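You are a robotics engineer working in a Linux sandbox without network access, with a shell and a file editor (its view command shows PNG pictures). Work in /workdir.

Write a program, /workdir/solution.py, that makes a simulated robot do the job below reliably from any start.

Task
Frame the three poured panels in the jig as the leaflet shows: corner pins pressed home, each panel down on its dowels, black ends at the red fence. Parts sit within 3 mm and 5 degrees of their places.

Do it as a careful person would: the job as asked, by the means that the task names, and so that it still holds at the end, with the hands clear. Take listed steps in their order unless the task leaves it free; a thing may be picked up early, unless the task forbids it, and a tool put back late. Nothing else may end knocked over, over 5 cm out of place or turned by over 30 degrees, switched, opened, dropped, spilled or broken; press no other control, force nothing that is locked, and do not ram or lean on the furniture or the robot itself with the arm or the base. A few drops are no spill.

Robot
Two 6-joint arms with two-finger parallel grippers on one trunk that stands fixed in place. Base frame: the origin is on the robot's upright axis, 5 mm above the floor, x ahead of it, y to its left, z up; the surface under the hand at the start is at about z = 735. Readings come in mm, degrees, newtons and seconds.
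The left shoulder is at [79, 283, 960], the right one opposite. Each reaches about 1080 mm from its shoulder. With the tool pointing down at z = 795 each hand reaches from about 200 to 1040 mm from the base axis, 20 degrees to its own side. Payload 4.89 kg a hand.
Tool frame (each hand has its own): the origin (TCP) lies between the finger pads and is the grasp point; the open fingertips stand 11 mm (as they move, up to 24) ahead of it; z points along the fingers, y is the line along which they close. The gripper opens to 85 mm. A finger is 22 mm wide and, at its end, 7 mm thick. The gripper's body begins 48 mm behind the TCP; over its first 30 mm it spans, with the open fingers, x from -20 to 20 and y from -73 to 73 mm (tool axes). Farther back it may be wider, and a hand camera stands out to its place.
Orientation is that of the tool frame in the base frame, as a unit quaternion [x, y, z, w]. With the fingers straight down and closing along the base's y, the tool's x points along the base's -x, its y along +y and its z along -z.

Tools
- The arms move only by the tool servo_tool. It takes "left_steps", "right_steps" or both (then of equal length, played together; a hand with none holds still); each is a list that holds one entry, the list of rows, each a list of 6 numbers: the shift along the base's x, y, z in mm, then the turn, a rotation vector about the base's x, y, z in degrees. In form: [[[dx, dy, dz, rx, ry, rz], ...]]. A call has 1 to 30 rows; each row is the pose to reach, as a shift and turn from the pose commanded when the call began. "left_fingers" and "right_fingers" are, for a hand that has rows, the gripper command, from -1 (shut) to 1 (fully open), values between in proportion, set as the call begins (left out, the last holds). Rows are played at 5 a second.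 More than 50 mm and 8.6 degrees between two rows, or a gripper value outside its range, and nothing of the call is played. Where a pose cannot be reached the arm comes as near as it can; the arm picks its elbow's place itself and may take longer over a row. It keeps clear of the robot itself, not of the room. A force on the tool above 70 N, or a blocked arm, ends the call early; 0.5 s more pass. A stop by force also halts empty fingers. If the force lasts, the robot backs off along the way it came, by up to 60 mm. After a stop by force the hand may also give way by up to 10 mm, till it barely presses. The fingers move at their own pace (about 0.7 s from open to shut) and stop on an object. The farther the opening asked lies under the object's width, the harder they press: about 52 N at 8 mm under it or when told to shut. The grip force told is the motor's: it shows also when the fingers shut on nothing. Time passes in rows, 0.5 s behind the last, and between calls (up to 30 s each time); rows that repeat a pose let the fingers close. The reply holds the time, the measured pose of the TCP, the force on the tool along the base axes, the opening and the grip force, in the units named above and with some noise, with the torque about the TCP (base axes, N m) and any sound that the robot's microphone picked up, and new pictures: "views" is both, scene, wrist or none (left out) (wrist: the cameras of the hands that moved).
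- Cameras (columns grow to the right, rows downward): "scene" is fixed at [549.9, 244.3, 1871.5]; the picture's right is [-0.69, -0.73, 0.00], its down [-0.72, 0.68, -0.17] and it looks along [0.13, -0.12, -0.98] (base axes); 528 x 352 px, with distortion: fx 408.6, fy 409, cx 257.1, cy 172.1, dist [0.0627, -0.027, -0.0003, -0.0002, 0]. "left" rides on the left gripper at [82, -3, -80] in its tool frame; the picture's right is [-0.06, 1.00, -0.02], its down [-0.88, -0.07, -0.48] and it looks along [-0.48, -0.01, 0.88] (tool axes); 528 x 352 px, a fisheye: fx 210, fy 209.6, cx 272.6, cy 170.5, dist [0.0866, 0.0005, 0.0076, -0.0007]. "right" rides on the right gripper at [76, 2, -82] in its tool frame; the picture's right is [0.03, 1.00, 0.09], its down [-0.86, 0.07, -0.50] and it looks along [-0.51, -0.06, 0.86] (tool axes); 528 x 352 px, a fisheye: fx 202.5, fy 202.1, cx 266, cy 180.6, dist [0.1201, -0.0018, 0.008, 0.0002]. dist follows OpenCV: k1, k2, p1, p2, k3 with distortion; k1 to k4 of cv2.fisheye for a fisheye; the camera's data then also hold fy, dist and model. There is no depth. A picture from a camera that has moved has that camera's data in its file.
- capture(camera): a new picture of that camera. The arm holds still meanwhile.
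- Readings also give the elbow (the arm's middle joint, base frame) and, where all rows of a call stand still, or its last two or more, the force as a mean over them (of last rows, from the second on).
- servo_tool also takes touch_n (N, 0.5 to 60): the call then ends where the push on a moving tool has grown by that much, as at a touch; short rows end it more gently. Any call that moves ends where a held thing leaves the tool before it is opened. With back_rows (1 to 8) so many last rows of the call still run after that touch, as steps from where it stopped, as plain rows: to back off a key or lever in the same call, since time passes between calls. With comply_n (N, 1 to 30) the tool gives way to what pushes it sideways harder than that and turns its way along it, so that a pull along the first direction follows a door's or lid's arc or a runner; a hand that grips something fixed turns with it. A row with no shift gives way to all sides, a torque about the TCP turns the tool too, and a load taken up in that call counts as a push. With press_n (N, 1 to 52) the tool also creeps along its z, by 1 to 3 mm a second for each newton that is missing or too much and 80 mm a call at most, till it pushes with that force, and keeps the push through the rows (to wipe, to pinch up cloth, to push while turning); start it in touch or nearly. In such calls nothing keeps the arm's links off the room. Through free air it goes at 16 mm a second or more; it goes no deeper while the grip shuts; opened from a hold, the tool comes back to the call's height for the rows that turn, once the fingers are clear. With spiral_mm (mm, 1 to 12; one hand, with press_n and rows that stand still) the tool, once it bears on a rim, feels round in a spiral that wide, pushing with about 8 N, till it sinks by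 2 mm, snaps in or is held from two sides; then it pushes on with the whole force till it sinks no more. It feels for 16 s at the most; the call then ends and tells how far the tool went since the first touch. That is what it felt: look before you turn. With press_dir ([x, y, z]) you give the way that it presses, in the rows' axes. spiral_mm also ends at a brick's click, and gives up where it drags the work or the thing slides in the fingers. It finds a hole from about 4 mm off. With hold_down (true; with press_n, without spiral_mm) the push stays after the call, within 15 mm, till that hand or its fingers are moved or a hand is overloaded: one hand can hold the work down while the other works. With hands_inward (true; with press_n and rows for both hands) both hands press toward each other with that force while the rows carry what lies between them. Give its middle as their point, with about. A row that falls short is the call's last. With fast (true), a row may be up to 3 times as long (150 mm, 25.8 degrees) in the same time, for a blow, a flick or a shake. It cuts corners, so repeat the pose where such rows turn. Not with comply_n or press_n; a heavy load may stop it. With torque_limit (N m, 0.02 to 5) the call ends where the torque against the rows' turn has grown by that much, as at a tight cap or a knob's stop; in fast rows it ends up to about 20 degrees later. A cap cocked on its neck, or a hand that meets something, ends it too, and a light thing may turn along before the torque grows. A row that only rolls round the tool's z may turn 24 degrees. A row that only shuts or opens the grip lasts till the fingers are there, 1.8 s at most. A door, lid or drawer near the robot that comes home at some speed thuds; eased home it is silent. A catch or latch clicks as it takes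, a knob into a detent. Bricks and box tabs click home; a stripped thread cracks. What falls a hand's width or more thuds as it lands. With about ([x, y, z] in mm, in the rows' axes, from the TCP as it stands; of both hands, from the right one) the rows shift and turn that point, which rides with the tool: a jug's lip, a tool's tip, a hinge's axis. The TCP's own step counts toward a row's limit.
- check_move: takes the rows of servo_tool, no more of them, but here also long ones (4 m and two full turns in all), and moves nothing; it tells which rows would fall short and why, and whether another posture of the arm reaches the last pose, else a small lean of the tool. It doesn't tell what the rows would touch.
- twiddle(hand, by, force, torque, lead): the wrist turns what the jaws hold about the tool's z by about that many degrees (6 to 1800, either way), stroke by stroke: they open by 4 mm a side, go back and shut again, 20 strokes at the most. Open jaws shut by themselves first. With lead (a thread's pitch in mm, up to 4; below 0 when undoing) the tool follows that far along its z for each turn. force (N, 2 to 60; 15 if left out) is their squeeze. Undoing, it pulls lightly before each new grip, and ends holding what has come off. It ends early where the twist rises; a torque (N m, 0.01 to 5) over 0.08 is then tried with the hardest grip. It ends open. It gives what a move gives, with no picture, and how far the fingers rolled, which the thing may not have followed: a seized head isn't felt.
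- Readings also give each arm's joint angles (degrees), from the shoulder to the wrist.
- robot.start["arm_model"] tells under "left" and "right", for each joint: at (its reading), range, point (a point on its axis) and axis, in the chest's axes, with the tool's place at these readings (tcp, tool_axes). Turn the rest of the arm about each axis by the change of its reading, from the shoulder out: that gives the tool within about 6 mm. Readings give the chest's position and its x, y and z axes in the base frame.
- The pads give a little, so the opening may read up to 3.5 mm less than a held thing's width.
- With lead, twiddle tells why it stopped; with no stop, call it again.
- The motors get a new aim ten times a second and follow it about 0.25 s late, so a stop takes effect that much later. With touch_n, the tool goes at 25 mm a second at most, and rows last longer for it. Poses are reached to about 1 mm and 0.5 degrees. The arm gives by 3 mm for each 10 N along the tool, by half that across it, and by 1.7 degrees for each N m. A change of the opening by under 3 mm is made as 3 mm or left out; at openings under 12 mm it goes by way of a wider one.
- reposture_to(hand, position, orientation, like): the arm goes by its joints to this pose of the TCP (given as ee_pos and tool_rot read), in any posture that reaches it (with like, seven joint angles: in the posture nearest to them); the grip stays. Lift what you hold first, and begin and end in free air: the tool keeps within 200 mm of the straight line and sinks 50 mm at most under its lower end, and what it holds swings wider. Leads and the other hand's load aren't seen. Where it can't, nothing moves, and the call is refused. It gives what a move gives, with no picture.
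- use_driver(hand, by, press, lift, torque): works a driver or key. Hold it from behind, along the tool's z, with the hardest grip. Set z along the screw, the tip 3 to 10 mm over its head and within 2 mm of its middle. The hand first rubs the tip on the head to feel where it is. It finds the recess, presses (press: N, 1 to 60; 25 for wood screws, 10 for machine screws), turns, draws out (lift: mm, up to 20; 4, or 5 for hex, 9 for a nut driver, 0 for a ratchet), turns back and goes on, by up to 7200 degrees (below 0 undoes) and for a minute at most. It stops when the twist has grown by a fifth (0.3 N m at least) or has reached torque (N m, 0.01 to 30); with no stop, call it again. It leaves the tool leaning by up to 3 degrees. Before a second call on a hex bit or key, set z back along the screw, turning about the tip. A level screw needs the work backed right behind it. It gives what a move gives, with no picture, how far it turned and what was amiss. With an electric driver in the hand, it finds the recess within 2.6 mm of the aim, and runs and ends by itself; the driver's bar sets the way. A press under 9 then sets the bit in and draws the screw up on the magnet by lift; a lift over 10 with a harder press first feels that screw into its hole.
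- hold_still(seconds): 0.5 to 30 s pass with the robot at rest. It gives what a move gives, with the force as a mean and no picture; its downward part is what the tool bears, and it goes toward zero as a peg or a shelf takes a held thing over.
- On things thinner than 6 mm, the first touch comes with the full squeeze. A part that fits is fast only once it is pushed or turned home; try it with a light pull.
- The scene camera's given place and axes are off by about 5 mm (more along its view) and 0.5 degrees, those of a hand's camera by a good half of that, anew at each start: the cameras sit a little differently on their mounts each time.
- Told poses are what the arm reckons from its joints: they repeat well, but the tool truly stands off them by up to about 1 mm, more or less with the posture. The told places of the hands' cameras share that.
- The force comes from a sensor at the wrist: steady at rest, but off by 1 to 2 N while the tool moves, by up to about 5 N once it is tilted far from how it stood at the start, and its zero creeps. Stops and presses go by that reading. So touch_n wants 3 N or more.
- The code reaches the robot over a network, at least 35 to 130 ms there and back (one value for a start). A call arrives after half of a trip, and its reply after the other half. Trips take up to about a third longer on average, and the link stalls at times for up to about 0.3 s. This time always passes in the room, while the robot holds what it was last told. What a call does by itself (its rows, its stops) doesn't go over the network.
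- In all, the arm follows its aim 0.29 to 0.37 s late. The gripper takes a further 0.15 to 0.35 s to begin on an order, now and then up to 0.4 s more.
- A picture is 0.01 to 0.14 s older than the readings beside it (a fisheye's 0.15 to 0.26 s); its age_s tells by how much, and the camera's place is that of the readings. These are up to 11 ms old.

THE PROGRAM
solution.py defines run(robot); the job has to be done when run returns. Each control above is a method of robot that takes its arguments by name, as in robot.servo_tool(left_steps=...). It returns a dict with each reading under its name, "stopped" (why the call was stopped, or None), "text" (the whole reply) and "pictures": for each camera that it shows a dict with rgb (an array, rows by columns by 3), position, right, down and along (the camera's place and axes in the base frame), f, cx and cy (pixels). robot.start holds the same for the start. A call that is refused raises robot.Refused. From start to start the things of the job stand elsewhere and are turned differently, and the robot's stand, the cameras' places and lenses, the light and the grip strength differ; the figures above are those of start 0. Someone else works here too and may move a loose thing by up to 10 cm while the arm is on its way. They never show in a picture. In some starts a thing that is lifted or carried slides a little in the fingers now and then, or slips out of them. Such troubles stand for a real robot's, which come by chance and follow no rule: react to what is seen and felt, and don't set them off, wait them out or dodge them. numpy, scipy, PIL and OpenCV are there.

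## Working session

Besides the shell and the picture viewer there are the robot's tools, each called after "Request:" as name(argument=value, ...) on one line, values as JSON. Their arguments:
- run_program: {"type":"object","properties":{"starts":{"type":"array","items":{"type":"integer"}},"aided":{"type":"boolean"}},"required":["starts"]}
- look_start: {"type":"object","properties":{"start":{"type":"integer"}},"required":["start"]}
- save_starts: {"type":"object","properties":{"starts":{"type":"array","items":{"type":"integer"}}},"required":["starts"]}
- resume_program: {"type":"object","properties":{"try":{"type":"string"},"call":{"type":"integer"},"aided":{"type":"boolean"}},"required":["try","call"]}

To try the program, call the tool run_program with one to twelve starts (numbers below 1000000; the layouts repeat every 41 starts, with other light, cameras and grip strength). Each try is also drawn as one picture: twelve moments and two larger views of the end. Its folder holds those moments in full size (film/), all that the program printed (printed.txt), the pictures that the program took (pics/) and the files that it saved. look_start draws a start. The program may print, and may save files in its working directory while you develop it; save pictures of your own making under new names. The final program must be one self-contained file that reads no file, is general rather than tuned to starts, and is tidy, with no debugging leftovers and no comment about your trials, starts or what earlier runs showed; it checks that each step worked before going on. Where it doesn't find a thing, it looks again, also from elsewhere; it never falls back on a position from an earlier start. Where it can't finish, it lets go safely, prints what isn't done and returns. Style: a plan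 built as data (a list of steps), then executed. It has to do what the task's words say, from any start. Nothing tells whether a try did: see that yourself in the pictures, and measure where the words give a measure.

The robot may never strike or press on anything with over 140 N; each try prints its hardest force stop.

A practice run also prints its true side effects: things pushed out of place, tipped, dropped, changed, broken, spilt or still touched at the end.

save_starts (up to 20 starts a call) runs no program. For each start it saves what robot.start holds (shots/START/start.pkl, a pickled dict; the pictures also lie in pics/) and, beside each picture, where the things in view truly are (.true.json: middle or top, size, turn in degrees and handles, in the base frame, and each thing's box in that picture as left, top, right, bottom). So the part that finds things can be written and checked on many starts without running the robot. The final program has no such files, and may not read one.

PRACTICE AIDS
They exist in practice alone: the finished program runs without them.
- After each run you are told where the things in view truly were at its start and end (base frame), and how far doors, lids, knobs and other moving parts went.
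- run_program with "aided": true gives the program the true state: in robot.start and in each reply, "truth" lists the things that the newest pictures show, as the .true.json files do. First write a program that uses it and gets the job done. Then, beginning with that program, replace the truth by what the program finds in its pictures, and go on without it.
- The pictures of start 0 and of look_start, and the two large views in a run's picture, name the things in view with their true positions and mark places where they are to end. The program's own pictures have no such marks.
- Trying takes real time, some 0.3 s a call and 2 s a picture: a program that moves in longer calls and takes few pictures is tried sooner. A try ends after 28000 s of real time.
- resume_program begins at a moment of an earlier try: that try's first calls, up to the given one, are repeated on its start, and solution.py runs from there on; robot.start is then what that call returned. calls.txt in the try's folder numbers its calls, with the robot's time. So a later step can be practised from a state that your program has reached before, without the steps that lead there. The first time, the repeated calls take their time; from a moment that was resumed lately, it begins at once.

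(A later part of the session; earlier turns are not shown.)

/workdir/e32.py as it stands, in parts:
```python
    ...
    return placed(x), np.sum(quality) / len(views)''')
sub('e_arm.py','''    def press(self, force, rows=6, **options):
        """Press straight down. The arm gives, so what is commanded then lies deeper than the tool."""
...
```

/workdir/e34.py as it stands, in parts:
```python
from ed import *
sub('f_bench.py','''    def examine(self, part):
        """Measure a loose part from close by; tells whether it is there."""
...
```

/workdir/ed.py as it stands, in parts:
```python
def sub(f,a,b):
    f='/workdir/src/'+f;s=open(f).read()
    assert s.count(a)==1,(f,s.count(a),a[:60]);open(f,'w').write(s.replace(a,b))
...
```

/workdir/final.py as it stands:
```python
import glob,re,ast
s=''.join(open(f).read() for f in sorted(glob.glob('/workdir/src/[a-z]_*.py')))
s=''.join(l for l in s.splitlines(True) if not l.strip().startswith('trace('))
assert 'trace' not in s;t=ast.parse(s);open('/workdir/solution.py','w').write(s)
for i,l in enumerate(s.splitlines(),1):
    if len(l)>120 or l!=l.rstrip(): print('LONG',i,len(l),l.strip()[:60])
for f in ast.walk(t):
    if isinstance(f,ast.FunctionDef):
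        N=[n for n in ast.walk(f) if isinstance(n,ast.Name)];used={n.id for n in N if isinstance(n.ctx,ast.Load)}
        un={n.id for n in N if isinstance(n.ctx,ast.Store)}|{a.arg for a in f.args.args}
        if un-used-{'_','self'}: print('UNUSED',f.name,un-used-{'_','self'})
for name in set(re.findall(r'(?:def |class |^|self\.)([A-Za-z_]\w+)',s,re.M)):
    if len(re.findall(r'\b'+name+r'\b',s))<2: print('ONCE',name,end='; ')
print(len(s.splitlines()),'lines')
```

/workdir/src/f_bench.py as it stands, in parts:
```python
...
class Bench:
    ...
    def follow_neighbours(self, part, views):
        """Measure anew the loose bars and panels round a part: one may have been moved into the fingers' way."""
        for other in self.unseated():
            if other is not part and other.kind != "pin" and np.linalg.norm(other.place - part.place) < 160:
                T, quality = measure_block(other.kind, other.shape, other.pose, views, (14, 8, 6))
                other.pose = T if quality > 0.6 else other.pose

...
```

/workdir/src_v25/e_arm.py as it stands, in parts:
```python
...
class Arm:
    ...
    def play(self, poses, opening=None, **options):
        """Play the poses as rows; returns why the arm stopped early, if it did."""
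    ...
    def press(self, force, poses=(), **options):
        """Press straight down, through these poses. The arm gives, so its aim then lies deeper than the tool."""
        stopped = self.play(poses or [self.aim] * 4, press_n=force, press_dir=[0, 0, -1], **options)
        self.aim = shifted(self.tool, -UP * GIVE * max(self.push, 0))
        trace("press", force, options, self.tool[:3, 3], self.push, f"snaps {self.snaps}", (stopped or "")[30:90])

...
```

```bash
cd /workdir && cat > e35.py <<'E'
from ed import *
sub('f_bench.py','T if quality > 0.6 else','T if quality > 0.68 else')
sub('e_arm.py','stopped = self.play(poses or','self.play(poses or')
sub('e_arm.py',''', (stopped or "")[30:90])''',')')
E
python e35.py && python final.py && python -c "import solution" && grep -rl "truly" runs/025_start2019 ; grep -n "#" solution.py | grep -v -- "----" | cut -c1-150 | sed 's/  */ /g' | head -50
```

```text
UNUSED outline {'pixel'}
ONCE fails; ONCE run; 1765 lines
236:# The kit at its nominal size; the actual size is measured on the jig. The jig's origin is the middle
237:# of its plate's top, with the red fence toward -y. A part's origin is the middle of its underside,
238:# with x along it; a long bar's ledge lies toward +y, a panel's black end toward -x.
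320: image = view.light[..., 2:].copy() if isinstance(shape, PinShape) else view.light # brass is dark in blue
338: x: np.ndarray # the parameters found
339: support: float # share of the edges in sight that the pictures confirm
340: ends: float # the same for the edges that fix the first parameter: the place along a part
420:# Hue ranges in the plane of log(red / green) and log(blue / green), and the least strength of each.
719: solids = shape.solids[:1] if x[4] == 90 else shape.solids # a standing pin may hide its shank
739: if abs(x[4]) == 90: # on its head, it shows its shank above it in the last picture
754:GIVE = 0.47 # mm for each newton of a press
902: seat: object = None # where it is seated, once it is
903: shades: np.ndarray = field(default_factory=lambda: np.full(2, 3.0)) # of a panel's ends
904: toppled: bool = False # a short bar on its side or its back
905: hemmed_in: bool = False # no grip was found where it lies
913:TABLE_Z = 735.0 # roughly, until it is measured on the jig
914:OVERHEAD = 1075.0 # a TCP height that clears everything on the table
915:CANDIDATES = {"long bar": 2, "short bar": 3, "panel": 1, "pin": 6} # the most that are kept in mind, by colour
916:SURE = 0.47 # the least quality of a fit that counts as seeing a part
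928: self.colours = () # of the panels, in the leaflet's order
929: self.decoys = [] # kinds and places of supposed parts that a close look ruled out
930: self.held = None # the part in the fingers
931: self.in_hand = None # its pose in the tool frame
932: self.lost_at = None # where a part slipped out
1074: if min(supports) < 0.5: # the jig may have been moved meanwhile
1277: if quality > SURE and abs(part.pose[2, 0]) > 0.7: # only a low view tells which end is up
1319: yaws: tuple # the ways round that the part may go in
1320: slot: int = None # a panel's place in the leaflet's order
1329: pose: np.ndarray # the tool's pose in the part's frame
1332: final: bool = True # whether the part can be seated from it, or has to be set down and taken anew
1333: gap: float = 9.0 # how much wider the fingers are as they come down
1334: grounded: bool = False # whether the fingertips feel for the ground first
1343:# Where bars and panels are held: best distance from the middle, place across, fingertips' height, width.
1385: askew = (0, 4, 25, 20, 14, 12, 10)[int(abs(wrap(2 * yaw))) // 30] # square or endwise holds best
1389:# Heights of a held part over its seat: below the first it is in, above the second it may ride on a rim,
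1390:# and below the third it may merely be a tight fit.
1399: self.grip = None # how the held part is held
1400: self.source = None # the tool's pose where it was taken
1401: self.vacated = [] # places from which parts were taken
1503: if part.toppled: # draw the lower finger out from under it
1557: # A short bar comes down outside the long bars' shoulders and is slid in against them.
1574: if is_in and seat.kind == "pin": # let go at once or under load, it may spring out of a tight hole
```

Request:
run_program(starts=[4100,4103,4107,4110,4114,4117,4121,4125,4128,4131])

```text
start 4100: the program ran to its end; ended at 715 s after 422 calls; force stops 1, the hardest at 70 N; side effects: none; picture: runs/026_start4100/film.png
truly, at the start (base frame, mm): framing jig middle [729.0, 86.0, 744.0], turned -118.0 degrees; long frame bar middle [951.0, 317.0, 750.0], turned 136.0 degrees; short frame bar middle [1000.0, 442.0, 750.0], turned -35.0 degrees; long frame bar middle [896.0, 268.0, 750.0], turned 138.0 degrees; short frame bar middle [993.0, 371.0, 750.0], turned 135.0 degrees; teal poured panel middle [494.0, -275.0, 749.0], turned -124.0 degrees; pink poured panel middle [549.0, -221.0, 749.0], turned -129.0 degrees; purple poured panel middle [624.0, -151.0, 749.0], turned -113.0 degrees; corner pin middle [537.0, -92.0, 747.0], turned -107.0 degrees; corner pin middle [478.0, 9.0, 741.0], turned 95.0 degrees; corner pin middle [431.0, -200.0, 747.0], turned 32.0 degrees; corner pin middle [363.0, -132.0, 740.0], turned -78.0 degrees; panel board middle [542.0, -201.0, 747.0], turned -124.0 degrees; frame bar board middle [962.0, 338.0, 738.0], turned -129.0 degrees; yellow towel middle [765.0, -400.0, 759.0], its own corners [[713.0, -309.0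, 757.0], [697.0, -426.0, 736.0], [852.0, -449.0, 736.0], [759.0, -310.0, 736.0]], 19% lying open
truly, at the end (base frame, mm): framing jig middle [729.0, 86.0, 744.0], turned -118.0 degrees; long frame bar middle [795.0, 52.0, 755.0], turned 62.0 degrees; short frame bar middle [674.0, -20.0, 755.0], turned 152.0 degrees; long frame bar middle [664.0, 120.0, 755.0], turned -118.0 degrees; short frame bar middle [785.0, 192.0, 755.0], turned -28.0 degrees; teal poured panel middle [761.0, 146.0, 762.0], turned -118.0 degrees; pink poured panel middle [729.0, 86.0, 762.0], turned -118.0 degrees; purple poured panel middle [698.0, 26.0, 762.0], turned -118.0 degrees; corner pin middle [707.0, 233.0, 760.0], turned -154.0 degrees; corner pin middle [863.0, 151.0, 760.0], turned 110.0 degrees; corner pin middle [596.0, 21.0, 760.0], turned -158.0 degrees; corner pin middle [752.0, -62.0, 760.0], turned 149.0 degrees; framing leaflet middle [979.0, -147.0, 868.0], turned -127.0 degrees; frame bar board middle [962.0, 338.0, 738.0], turned -129.0 degrees
Done: the frame is pinned and the three panels are seated.

start 4103: the program ran to its end; ended at 721 s after 434 calls; force stops 0; side effects: none; picture: runs/026_start4103/film.png
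truly, at the start (base frame, mm): framing jig middle [749.0, 21.0, 759.0], turned -130.0 degrees; long frame bar middle [933.0, 256.0, 764.0], turned 139.0 degrees; short frame bar middle [1030.0, 351.0, 764.0], turned 146.0 degrees; long frame bar middle [869.0, 200.0, 764.0], turned 139.0 degrees; short frame bar middle [979.0, 300.0, 764.0], turned 133.0 degrees; purple poured panel middle [606.0, -162.0, 765.0], turned 57.0 degrees; pink poured panel middle [582.0, -255.0, 765.0], turned -132.0 degrees; teal poured panel middle [511.0, -321.0, 765.0], turned 68.0 degrees; corner pin middle [495.0, -110.0, 762.0], turned 158.0 degrees; corner pin middle [403.0, -118.0, 762.0], turned -144.0 degrees; corner pin middle [464.0, -198.0, 762.0], turned -85.0 degrees; corner pin middle [388.0, -286.0, 762.0], turned -145.0 degrees; yellow towel middle [741.0, -467.0, 773.0], its own corners [[692.0, -374.0, 771.0], [673.0, -491.0, 750.0], [827.0, -519.0, 750.0], [738.0, -377.0, 750.0]], 19% lying open; panel board middle [528.0, -222.0, 762.0], turned -125.0 degrees; framing leaflet middle [998.0, -208.0, 874.0], turned -119.0 degrees
truly, at the end (base frame, mm): framing jig middle [751.0, 21.0, 759.0], turned -129.0 degrees; long frame bar middle [814.0, -31.0, 772.0], turned 51.0 degrees; short frame bar middle [666.0, -82.0, 772.0], turned -39.0 degrees; long frame bar middle [688.0, 73.0, 772.0], turned -129.0 degrees; short frame bar middle [836.0, 124.0, 772.0], turned -40.0 degrees; purple poured panel middle [799.0, 79.0, 779.0], turned -130.0 degrees; pink poured panel middle [751.0, 21.0, 779.0], turned -130.0 degrees; teal poured panel middle [703.0, -37.0, 779.0], turned -130.0 degrees; corner pin middle [760.0, 186.0, 777.0], turned -171.0 degrees; corner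 pin middle [591.0, -20.0, 777.0], turned -174.0 degrees; corner pin middle [911.0, 62.0, 777.0], turned 167.0 degrees; corner pin middle [741.0, -144.0, 777.0], turned 109.0 degrees; framing leaflet middle [998.0, -208.0, 874.0], turned -119.0 degrees; frame bar board middle [941.0, 276.0, 752.0], turned -132.0 degrees
Done: the frame is pinned and the three panels are seated.

start 4107: the program ran to its end; ended at 973 s after 621 calls; force stops 0; side effects: none; picture: runs/026_start4107/film.png
truly, at the start (base frame, mm): framing jig middle [708.0, 154.0, 743.0], turned -48.0 degrees; long frame bar middle [915.0, 377.0, 749.0], turned 131.0 degrees; short frame bar middle [1032.0, 437.0, 749.0], turned 136.0 degrees; long frame bar middle [866.0, 314.0, 749.0], turned 136.0 degrees; short frame bar middle [985.0, 423.0, 749.0], turned 135.0 degrees; purple poured panel middle [621.0, -62.0, 749.0], turned -133.0 degrees; pink poured panel middle [581.0, -165.0, 749.0], turned -146.0 degrees; teal poured panel middle [475.0, -242.0, 749.0], turned -156.0 degrees; corner pin middle [555.0, 21.0, 747.0], turned -97.0 degrees; corner pin middle [466.0, 77.0, 741.0], turned -99.0 degrees; corner pin middle [441.0, -49.0, 747.0], turned -171.0 degrees; corner pin middle [303.0, -66.0, 741.0], turned -39.0 degrees; panel board middle [523.0, -106.0, 747.0], turned -136.0 degrees; frame bar board middle [932.0, 378.0, 737.0], turned -136.0 degrees; yellow towel middle [702.0, -357.0, 758.0], its own corners [[656.0, -262.0, 756.0], [633.0, -379.0, 735.0], [786.0, -412.0, 735.0], [702.0, -267.0, 735.0]], 19% lying open
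truly, at the end (base frame, mm): framing jig middle [710.0, 154.0, 743.0], turned -47.0 degrees; long frame bar middle [768.0, 208.0, 756.0], turned 133.0 degrees; short frame bar middle [798.0, 59.0, 756.0], turned 43.0 degrees; long frame bar middle [652.0, 99.0, 756.0], turned -47.0 degrees; short frame bar middle [621.0, 249.0, 756.0], turned 43.0 degrees; purple poured panel middle [660.0, 208.0, 763.0], turned -47.0 degrees; pink poured panel middle [710.0, 154.0, 763.0], turned -47.0 degrees; teal poured panel middle [760.0, 99.0, 763.0], turned -47.0 degrees; corner pin middle [552.0, 184.0, 761.0], turned -108.0 degrees; corner pin middle [691.0, 314.0, 761.0], turned -122.0 degrees; corner pin middle [729.0, -6.0, 761.0], turned -28.0 degrees; corner pin middle [868.0, 124.0, 761.0], turned 139.0 degrees; frame bar board middle [932.0, 378.0, 737.0], turned -136.0 degrees; framing leaflet middle [983.0, -129.0, 872.0], turned -129.0 degrees; panel board middle [523.0, -106.0, 747.0], turned -136.0 degrees
Setback (seat the long bar at the fence): stopped in row 4 (left hand): the held thing left the tool; the commanded pose is now the measured one
Setback (seat the long bar at the fence): stopped in row 5 (left hand): the held thing left the tool; the commanded pose is now the measured one
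Setback (seat the near right pin): the pin is not in its hole
Setback (seat the near right pin): stopped in row 4 (left hand): the held thing left the tool; the commanded pose is now the measured one
Done: the frame is pinned and the three panels are seated.

start 4110: the program ran to its end; ended at 665 s after 393 calls; force stops 1, the hardest at 83 N; side effects: none; picture: runs/026_start4110/film.png
truly, at the start (base frame, mm): framing jig middle [611.0, 447.0, 754.0], turned -112.0 degrees; long frame bar middle [646.0, 763.0, 761.0], turned -179.0 degrees; short frame bar middle [666.0, 908.0, 761.0], turned 175.0 degrees; long frame bar middle [644.0, 694.0, 761.0], turned -177.0 degrees; short frame bar middle [643.0, 836.0, 761.0], turned -170.0 degrees; teal poured panel middle [644.0, 200.0, 760.0], turned -102.0 degrees; pink poured panel middle [687.0, 122.0, 760.0], turned -88.0 degrees; purple poured panel middle [690.0, 34.0, 760.0], turned -93.0 degrees; corner pin middle [521.0, 226.0, 766.0], turned 83.0 degrees; corner pin middle [415.0, 189.0, 752.0], turned -8.0 degrees; corner pin middle [596.0, 154.0, 757.0], turned -21.0 degrees; corner pin middle [529.0, 27.0, 757.0], turned 169.0 degrees; panel board middle [624.0, 126.0, 757.0], turned -97.0 degrees; yellow towel middle [888.0, 80.0, 770.0], its own corners [[793.0, 125.0, 767.0], [848.0, 19.0, 746.0], [988.0, 90.0, 746.0], [832.0, 150.0, 746.0]], 19% lying open; frame bar board middle [633.0, 789.0, 749.0], turned -94.0 degrees
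truly, at the end (base frame, mm): framing jig middle [611.0, 447.0, 754.0], turned -112.0 degrees; long frame bar middle [679.0, 421.0, 766.0], turned 68.0 degrees; short frame bar middle [567.0, 337.0, 766.0], turned 158.0 degrees; long frame bar middle [544.0, 474.0, 766.0], turned -111.0 degrees; short frame bar middle [655.0, 558.0, 766.0], turned 158.0 degrees; teal poured panel middle [635.0, 510.0, 772.0], turned -111.0 degrees; pink poured panel middle [612.0, 448.0, 772.0], turned -111.0 degrees; purple poured panel middle [587.0, 385.0, 772.0], turned -112.0 degrees; corner pin middle [574.0, 590.0, 770.0], turned 61.0 degrees; corner pin middle [487.0, 370.0, 770.0], turned -94.0 degrees; corner pin middle [736.0, 526.0, 770.0], turned -89.0 degrees; corner pin middle [648.0, 306.0, 770.0], turned -138.0 degrees; framing leaflet middle [944.0, 423.0, 886.0], turned -95.0 degrees; panel board middle [624.0, 125.0, 757.0], turned -97.0 degrees; frame bar board middle [633.0, 789.0, 749.0], turned -94.0 degrees
Done: the frame is pinned and the three panels are seated.

start 4114: the program ran to its end; ended at 759 s after 440 calls; force stops 0; side effects: none; picture: runs/026_start4114/film.png
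truly, at the start (base frame, mm): framing jig middle [735.0, 49.0, 744.0], turned -52.0 degrees; long frame bar middle [964.0, 245.0, 750.0], turned 128.0 degrees; short frame bar middle [1051.0, 329.0, 750.0], turned 128.0 degrees; long frame bar middle [887.0, 213.0, 750.0], turned -50.0 degrees; short frame bar middle [1003.0, 304.0, 750.0], turned 126.0 degrees; purple poured panel middle [476.0, -275.0, 750.0], turned -128.0 degrees; pink poured panel middle [622.0, -162.0, 750.0], turned 48.0 degrees; teal poured panel middle [590.0, -252.0, 750.0], turned -115.0 degrees; corner pin middle [565.0, -49.0, 742.0], turned -166.0 degrees; corner pin middle [476.0, -163.0, 748.0], turned -159.0 degrees; corner pin middle [395.0, -58.0, 742.0], turned -80.0 degrees; corner pin middle [373.0, -108.0, 742.0], turned 58.0 degrees; panel board middle [538.0, -208.0, 748.0], turned -129.0 degrees; yellow towel middle [703.0, -429.0, 760.0], its own corners [[662.0, -332.0, 757.0], [632.0, -447.0, 736.0], [783.0, -489.0, 736.0], [708.0, -339.0, 736.0]], 19% lying open; frame bar board middle [959.0, 272.0, 738.0], turned -142.0 degrees
truly, at the end (base frame, mm): framing jig middle [734.0, 49.0, 744.0], turned -52.0 degrees; long frame bar middle [793.0, 93.0, 756.0], turned 128.0 degrees; short frame bar middle [808.0, -47.0, 756.0], turned -142.0 degrees; long frame bar middle [676.0, 3.0, 756.0], turned -52.0 degrees; short frame bar middle [661.0, 144.0, 756.0], turned 37.0 degrees; purple poured panel middle [693.0, 102.0, 763.0], turned -52.0 degrees; pink poured panel middle [734.0, 49.0, 763.0], turned -52.0 degrees; teal poured panel middle [776.0, -6.0, 763.0], turned -52.0 degrees; corner pin middle [591.0, 90.0, 761.0], turned -143.0 degrees; corner pin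 middle [731.0, 198.0, 761.0], turned -131.0 degrees; corner pin middle [738.0, -101.0, 761.0], turned 136.0 degrees; corner pin middle [878.0, 7.0, 761.0], turned 139.0 degrees; framing leaflet middle [1012.0, -178.0, 863.0], turned -140.0 degrees; frame bar board middle [959.0, 272.0, 738.0], turned -142.0 degrees; panel board middle [538.0, -208.0, 748.0], turned -129.0 degrees
Done: the frame is pinned and the three panels are seated.

start 4117: the program ran to its end; ended at 698 s after 421 calls; force stops 0; side effects: none; picture: runs/026_start4117/film.png
truly, at the start (base frame, mm): framing jig middle [737.0, 105.0, 747.0], turned -144.0 degrees; long frame bar middle [951.0, 360.0, 753.0], turned 144.0 degrees; short frame bar middle [1075.0, 427.0, 753.0], turned 141.0 degrees; long frame bar middle [905.0, 305.0, 753.0], turned 142.0 degrees; short frame bar middle [1020.0, 399.0, 753.0], turned 149.0 degrees; teal poured panel middle [530.0, -119.0, 753.0], turned 41.0 degrees; pink poured panel middle [604.0, -75.0, 753.0], turned -126.0 degrees; purple poured panel middle [528.0, -242.0, 753.0], turned 66.0 degrees; corner pin middle [532.0, 95.0, 745.0], turned -1.0 degrees; corner pin middle [479.0, 65.0, 745.0], turned -19.0 degrees; corner pin middle [424.0, -12.0, 745.0], turned -66.0 degrees; corner pin middle [423.0, -196.0, 750.0], turned 68.0 degrees; panel board middle [549.0, -147.0, 750.0], turned -119.0 degrees; yellow towel middle [743.0, -365.0, 763.0], its own corners [[697.0, -270.0, 760.0], [674.0, -387.0, 739.0], [827.0, -419.0, 739.0], [743.0, -275.0, 739.0]], 19% lying open; framing leaflet middle [1032.0, -125.0, 875.0], turned -125.0 degrees
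truly, at the end (base frame, mm): framing jig middle [735.0, 106.0, 747.0], turned -143.0 degrees; long frame bar middle [778.0, 49.0, 758.0], turned 37.0 degrees; short frame bar middle [643.0, 37.0, 758.0], turned -53.0 degrees; long frame bar middle [693.0, 163.0, 758.0], turned -143.0 degrees; short frame bar middle [829.0, 176.0, 758.0], turned -53.0 degrees; teal poured panel middle [789.0, 145.0, 765.0], turned -143.0 degrees; pink poured panel middle [736.0, 107.0, 765.0], turned -143.0 degrees; purple poured panel middle [683.0, 67.0, 765.0], turned -143.0 degrees; corner pin middle [778.0, 244.0, 763.0], turned -129.0 degrees; corner pin middle [880.0, 107.0, 763.0], turned 157.0 degrees; corner pin middle [592.0, 105.0, 763.0], turned -157.0 degrees; corner pin middle [693.0, -31.0, 763.0], turned 165.0 degrees; framing leaflet middle [1032.0, -125.0, 875.0], turned -125.0 degrees; frame bar board middle [974.0, 366.0, 742.0], turned -133.0 degrees; panel board middle [549.0, -147.0, 750.0], turned -119.0 degrees
Done: the frame is pinned and the three panels are seated.

start 4121: the program ran to its end; ended at 747 s after 444 calls; force stops 2, the hardest at 70 N; side effects: none; picture: runs/026_start4121/film.png
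truly, at the start (base frame, mm): framing jig middle [453.0, 432.0, 740.0], turned -11.0 degrees; long frame bar middle [495.0, 717.0, 746.0], turned -179.0 degrees; short frame bar middle [465.0, 853.0, 746.0], turned 11.0 degrees; long frame bar middle [502.0, 639.0, 746.0], turned -179.0 degrees; short frame bar middle [532.0, 790.0, 746.0], turned -175.0 degrees; purple poured panel middle [521.0, 173.0, 746.0], turned -103.0 degrees; pink poured panel middle [567.0, -2.0, 746.0], turned -74.0 degrees; teal poured panel middle [584.0, 91.0, 746.0], turned -91.0 degrees; corner pin middle [306.0, 203.0, 738.0], turned -73.0 degrees; corner pin middle [462.0, 124.0, 743.0], turned -98.0 degrees; corner pin middle [311.0, 83.0, 738.0], turned -157.0 degrees; corner pin middle [395.0, 20.0, 751.0], turned 8.0 degrees; panel board middle [516.0, 93.0, 743.0], turned -96.0 degrees; frame bar board middle [505.0, 734.0, 735.0], turned -92.0 degrees; yellow towel middle [777.0, 35.0, 756.0], its own corners [[680.0, 77.0, 753.0], [737.0, -27.0, 732.0], [876.0, 46.0, 732.0], [719.0, 103.0, 732.0]], 19% lying open; teal t-shirt middle [774.0, 767.0, 763.0], its own corners (two of the hem, then the upper outer ends) [[695.0, 766.0, 733.0], [767.0, 771.0, 733.0], [819.0, 666.0, 733.0], [723.0, 846.0, 733.0]], the middle of its top edge [856.0, 741.0, 737.0], 20% lying open
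truly, at the end (base frame, mm): framing jig middle [450.0, 434.0, 740.0], turned -12.0 degrees; long frame bar middle [464.0, 504.0, 751.0], turned 168.0 degrees; short frame bar middle [564.0, 410.0, 751.0], turned 78.0 degrees; long frame bar middle [435.0, 364.0, 751.0], turned -12.0 degrees; short frame bar middle [335.0, 459.0, 751.0], turned -102.0 degrees; purple poured panel middle [385.0, 447.0, 758.0], turned -12.0 degrees; pink poured panel middle [449.0, 434.0, 758.0], turned -12.0 degrees; teal poured panel middle [514.0, 420.0, 758.0], turned -12.0 degrees; corner pin middle [317.0, 374.0, 756.0], turned -86.0 degrees; corner pin middle [353.0, 542.0, 756.0], turned -31.0 degrees; corner pin middle [546.0, 326.0, 756.0], turned -84.0 degrees; corner pin middle [582.0, 494.0, 756.0], turned 117.0 degrees; framing leaflet middle [848.0, 399.0, 869.0], turned -98.0 degrees; frame bar board middle [505.0, 734.0, 735.0], turned -92.0 degrees; panel board middle [516.0, 93.0, 743.0], turned -96.0 degrees
Setback (seat the left short bar): the short bar is not square between the fingers
Setback (seat the left panel): stopped in row 6 (left hand): the held thing left the tool; the commanded pose is now the measured one
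Done: the frame is pinned and the three panels are seated.

start 4125: the program ran to its end; ended at 737 s after 499 calls; force stops 0; side effects: none; picture: runs/026_start4125/film.png
truly, at the start (base frame, mm): framing jig middle [721.0, 65.0, 746.0], turned -144.0 degrees; long frame bar middle [967.0, 237.0, 752.0], turned 134.0 degrees; short frame bar middle [1055.0, 369.0, 752.0], turned 139.0 degrees; long frame bar middle [921.0, 181.0, 752.0], turned 134.0 degrees; short frame bar middle [1022.0, 310.0, 752.0], turned 134.0 degrees; purple poured panel middle [509.0, -177.0, 752.0], turned -158.0 degrees; teal poured panel middle [413.0, -255.0, 752.0], turned 24.0 degrees; pink poured panel middle [618.0, -164.0, 752.0], turned -131.0 degrees; corner pin middle [428.0, 19.0, 743.0], turned 71.0 degrees; corner pin middle [482.0, -60.0, 749.0], turned 9.0 degrees; corner pin middle [398.0, -36.0, 743.0], turned -136.0 degrees; corner pin middle [262.0, -125.0, 743.0], turned -23.0 degrees; yellow towel middle [644.0, -425.0, 761.0], its own corners [[610.0, -325.0, 758.0], [572.0, -437.0, 737.0], [719.0, -491.0, 737.0], [655.0, -336.0, 737.0]], 19% lying open; framing leaflet middle [938.0, -235.0, 876.0], turned -126.0 degrees; panel board middle [498.0, -161.0, 749.0], turned -146.0 degrees
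truly, at the end (base frame, mm): framing jig middle [721.0, 65.0, 746.0], turned -144.0 degrees; long frame bar middle [766.0, 4.0, 758.0], turned 36.0 degrees; short frame bar middle [620.0, -7.0, 758.0], turned -54.0 degrees; long frame bar middle [676.0, 128.0, 758.0], turned -144.0 degrees; short frame bar middle [822.0, 139.0, 758.0], turned -54.0 degrees; purple poured panel middle [509.0, -177.0, 752.0], turned -158.0 degrees; teal poured panel middle [413.0, -255.0, 752.0], turned 24.0 degrees; pink poured panel middle [618.0, -164.0, 752.0], turned -131.0 degrees; corner pin middle [876.0, 65.0, 763.0], turned 142.0 degrees; corner pin middle [768.0, 213.0, 763.0], turned -165.0 degrees; corner pin middle [398.0, -36.0, 743.0], turned -136.0 degrees; corner pin middle [262.0, -125.0, 743.0], turned -23.0 degrees; framing leaflet middle [938.0, -235.0, 876.0], turned -126.0 degrees; frame bar board middle [976.0, 262.0, 740.0], turned -137.0 degrees; panel board middle [498.0, -161.0, 749.0], turned -146.0 degrees; teal t-shirt middle [1182.0, 71.0, 768.0], its own corners (two of the hem, then the upper outer ends) [[1128.0, 129.0, 738.0], [1181.0, 79.0, 738.0], [1138.0, -30.0, 738.0], [1206.0, 162.0, 738.0]], the middle of its top edge [1219.0, -7.0, 741.0], 20% lying open
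Setback (seat the far long bar): stopped in row 6 (left hand): the held thing left the tool; the commanded pose is now the measured one
Setback (seat the far left pin): stopped in row 9 (left hand): the held thing left the tool; the commanded pose is now the measured one
Setback (seat the near right pin): the pin is not square between the fingers
Setback (seat the near right pin): the pin is not square between the fingers
Setback (seat the near right pin): the pin is not square between the fingers
Setback (seat the near right pin): the pin is not square between the fingers
Setback (seat the near right pin): the pin is not square between the fingers
Setback (seat the near right pin): the pin is not square between the fingers
Setback (seat the near right pin): the pin is not square between the fingers
Setback (seat the near right pin): the fingers met something beside the pin
Not done: seat the near right pin; seat the far right pin; seat the left panel; seat the middle panel; seat the right panel; check the panels; withdraw the hand

start 4128: the program ran to its end; ended at 732 s after 425 calls; force stops 0; side effects: none; picture: runs/026_start4128/film.png
truly, at the start (base frame, mm): framing jig middle [741.0, 82.0, 748.0], turned -143.0 degrees; long frame bar middle [939.0, 310.0, 754.0], turned 127.0 degrees; short frame bar middle [1023.0, 445.0, 754.0], turned -47.0 degrees; long frame bar middle [853.0, 301.0, 754.0], turned -53.0 degrees; short frame bar middle [1011.0, 354.0, 754.0], turned 116.0 degrees; teal poured panel middle [582.0, -92.0, 754.0], turned -141.0 degrees; pink poured panel middle [510.0, -150.0, 754.0], turned -161.0 degrees; purple poured panel middle [473.0, -249.0, 754.0], turned 26.0 degrees; corner pin middle [485.0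, 85.0, 746.0], turned 133.0 degrees; corner pin middle [462.0, -62.0, 751.0], turned -110.0 degrees; corner pin middle [394.0, -72.0, 751.0], turned 110.0 degrees; corner pin middle [340.0, -35.0, 751.0], turned 67.0 degrees; framing leaflet middle [926.0, -127.0, 876.0], turned -139.0 degrees; yellow towel middle [654.0, -383.0, 762.0], its own corners [[618.0, -285.0, 760.0], [583.0, -398.0, 739.0], [731.0, -447.0, 739.0], [664.0, -294.0, 739.0]], 19% lying open; panel board middle [490.0, -124.0, 751.0], turned -141.0 degrees
truly, at the end (base frame, mm): framing jig middle [743.0, 82.0, 748.0], turned -143.0 degrees; long frame bar middle [792.0, 17.0, 761.0], turned 37.0 degrees; short frame bar middle [636.0, 2.0, 761.0], turned 127.0 degrees; long frame bar middle [694.0, 148.0, 761.0], turned -143.0 degrees; short frame bar middle [850.0, 163.0, 761.0], turned 127.0 degrees; teal poured panel middle [803.0, 128.0, 768.0], turned -143.0 degrees; pink poured panel middle [743.0, 82.0, 768.0], turned -143.0 degrees; purple poured panel middle [682.0, 37.0, 768.0], turned -143.0 degrees; corner pin middle [790.0, 241.0, 766.0], turned -176.0 degrees; corner pin middle [909.0, 84.0, 766.0], turned 153.0 degrees; corner pin middle [577.0, 80.0, 766.0], turned -169.0 degrees; corner pin middle [695.0, -76.0, 766.0], turned 115.0 degrees; framing leaflet middle [926.0, -127.0, 876.0], turned -139.0 degrees; frame bar board middle [965.0, 315.0, 741.0], turned -145.0 degrees; teal t-shirt middle [1180.0, 126.0, 770.0], its own corners (two of the hem, then the upper outer ends) [[1125.0, 182.0, 739.0], [1179.0, 134.0, 739.0], [1139.0, 24.0, 739.0], [1202.0, 218.0, 739.0]], the middle of its top edge [1219.0, 48.0, 743.0], 20% lying open
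Done: the frame is pinned and the three panels are seated.

start 4131: the program ran to its end; ended at 701 s after 410 calls; force stops 0; side effects: none; picture: runs/026_start4131/film.png
truly, at the start (base frame, mm): framing jig middle [589.0, 559.0, 745.0], turned -85.0 degrees; long frame bar middle [540.0, 847.0, 751.0], turned -176.0 degrees; short frame bar middle [546.0, 955.0, 751.0], turned -172.0 degrees; long frame bar middle [550.0, 768.0, 751.0], turned -171.0 degrees; short frame bar middle [542.0, 910.0, 751.0], turned -171.0 degrees; purple poured panel middle [607.0, 138.0, 751.0], turned 117.0 degrees; pink poured panel middle [609.0, 238.0, 751.0], turned -86.0 degrees; teal poured panel middle [613.0, 308.0, 751.0], turned -84.0 degrees; corner pin middle [495.0, 326.0, 749.0], turned 96.0 degrees; corner pin middle [487.0, 285.0, 749.0], turned 166.0 degrees; corner pin middle [488.0, 230.0, 749.0], turned -127.0 degrees; corner pin middle [465.0, 94.0, 749.0], turned 148.0 degrees; panel board middle [591.0, 237.0, 749.0], turned -84.0 degrees; frame bar board middle [537.0, 862.0, 738.0], turned -86.0 degrees; yellow towel middle [891.0, 189.0, 760.0], its own corners [[793.0, 226.0, 757.0], [856.0, 125.0, 736.0], [990.0, 206.0, 736.0], [829.0, 254.0, 736.0]], 19% lying open
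truly, at the end (base frame, mm): framing jig middle [589.0, 557.0, 745.0], turned -84.0 degrees; long frame bar middle [670.0, 564.0, 758.0], turned 96.0 degrees; short frame bar middle [602.0, 425.0, 758.0], turned -174.0 degrees; long frame bar middle [508.0, 548.0, 758.0], turned -84.0 degrees; short frame bar middle [575.0, 688.0, 758.0], turned -174.0 degrees; purple poured panel middle [582.0, 630.0, 765.0], turned -84.0 degrees; pink poured panel middle [589.0, 556.0, 765.0], turned -84.0 degrees; teal poured panel middle [597.0, 482.0, 765.0], turned -84.0 degrees; corner pin middle [479.0, 678.0, 763.0], turned -80.0 degrees; corner pin middle [672.0, 698.0, 763.0], turned -111.0 degrees; corner pin middle [506.0, 415.0, 763.0], turned -74.0 degrees; corner pin middle [699.0, 434.0, 763.0], turned -131.0 degrees; framing leaflet middle [905.0, 548.0, 861.0], turned -99.0 degrees; frame bar board middle [537.0, 862.0, 738.0], turned -86.0 degrees; panel board middle [590.0, 237.0, 749.0], turned -84.0 degrees
Done: the frame is pinned and the three panels are seated.
```

```bash
cd /workdir && ls runs | tail -12 && cat runs/026_start4125/printed.txt && ls runs/026_start4125 runs/026_start4125/pics | head -150 && wc -l src/*.py
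```

```text
025_start2016
025_start2019
026_start4100
026_start4103
026_start4107
026_start4110
026_start4114
026_start4117
026_start4121
026_start4125
026_start4128
026_start4131
Setback (seat the far long bar): stopped in row 6 (left hand): the held thing left the tool; the commanded pose is now the measured one
Setback (seat the far left pin): stopped in row 9 (left hand): the held thing left the tool; the commanded pose is now the measured one
Setback (seat the near right pin): the pin is not square between the fingers
Setback (seat the near right pin): the pin is not square between the fingers
Setback (seat the near right pin): the pin is not square between the fingers
Setback (seat the near right pin): the pin is not square between the fingers
Setback (seat the near right pin): the pin is not square between the fingers
Setback (seat the near right pin): the pin is not square between the fingers
Setback (seat the near right pin): the pin is not square between the fingers
Setback (seat the near right pin): the fingers met something beside the pin
Not done: seat the near right pin; seat the far right pin; seat the left panel; seat the middle panel; seat the right panel; check the panels; withdraw the hand
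runs/026_start4125:
calls.txt
film
film.png
pics
printed.txt
solution.py

runs/026_start4125/pics:
000_left.json
000_left.png
000_right.json
000_right.png
000_scene.json
000_scene.png
009_left.json
009_left.png
013_left.json
013_left.png
017_left.json
017_left.png
020_left.json
020_left.png
024_left.json
024_left.png
027_left.json
027_left.png
031_left.json
031_left.png
034_left.json
034_left.png
038_left.json
038_left.png
042_left.json
042_left.png
046_left.json
046_left.png
050_left.json
050_left.png
054_left.json
054_left.png
058_left.json
058_left.png
068_left.json
068_left.png
079_left.json
079_left.png
082_left.json
082_left.png
086_left.json
086_left.png
089_left.json
089_left.png
104_left.json
104_left.png
107_left.json
107_left.png
111_left.json
111_left.png
114_left.json
114_left.png
122_left.json
122_left.png
133_left.json
133_left.png
136_left.json
136_left.png
139_left.json
139_left.png
142_left.json
142_left.png
146_left.json
146_left.png
149_left.json
149_left.png
152_left.json
152_left.png
156_left.json
156_left.png
164_left.json
164_left.png
176_left.json
176_left.png
179_left.json
179_left.png
182_left.json
182_left.png
185_left.json
185_left.png
193_left.json
193_left.png
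205_left.json
205_left.png
208_left.json
208_left.png
212_left.json
212_left.png
215_left.json
215_left.png
218_left.json
218_left.png
221_left.json
221_left.png
236_left.json
236_left.png
239_left.json
239_left.png
248_left.json
248_left.png
266_left.json
266_left.png
269_left.json
269_left.png
283_left.json
283_left.png
286_left.json
286_left.png
301_left.json
301_left.png
304_left.json
304_left.png
307_left.json
307_left.png
310_left.json
310_left.png
314_left.json
314_left.png
317_left.json
317_left.png
320_left.json
320_left.png
323_left.json
323_left.png
326_left.json
326_left.png
339_left.json
339_left.png
342_left.json
342_left.png
352_left.json
352_left.png
370_left.json
370_left.png
373_left.json
373_left.png
376_left.json
376_left.png
379_left.json
379_left.png
382_left.json
   85 src/a_geom.py
   96 src/b_view.py
  234 src/c_fit.py
  332 src/d_find.py
  148 src/e_arm.py
  431 src/f_bench.py
  472 src/g_job.py
 1798 total
```

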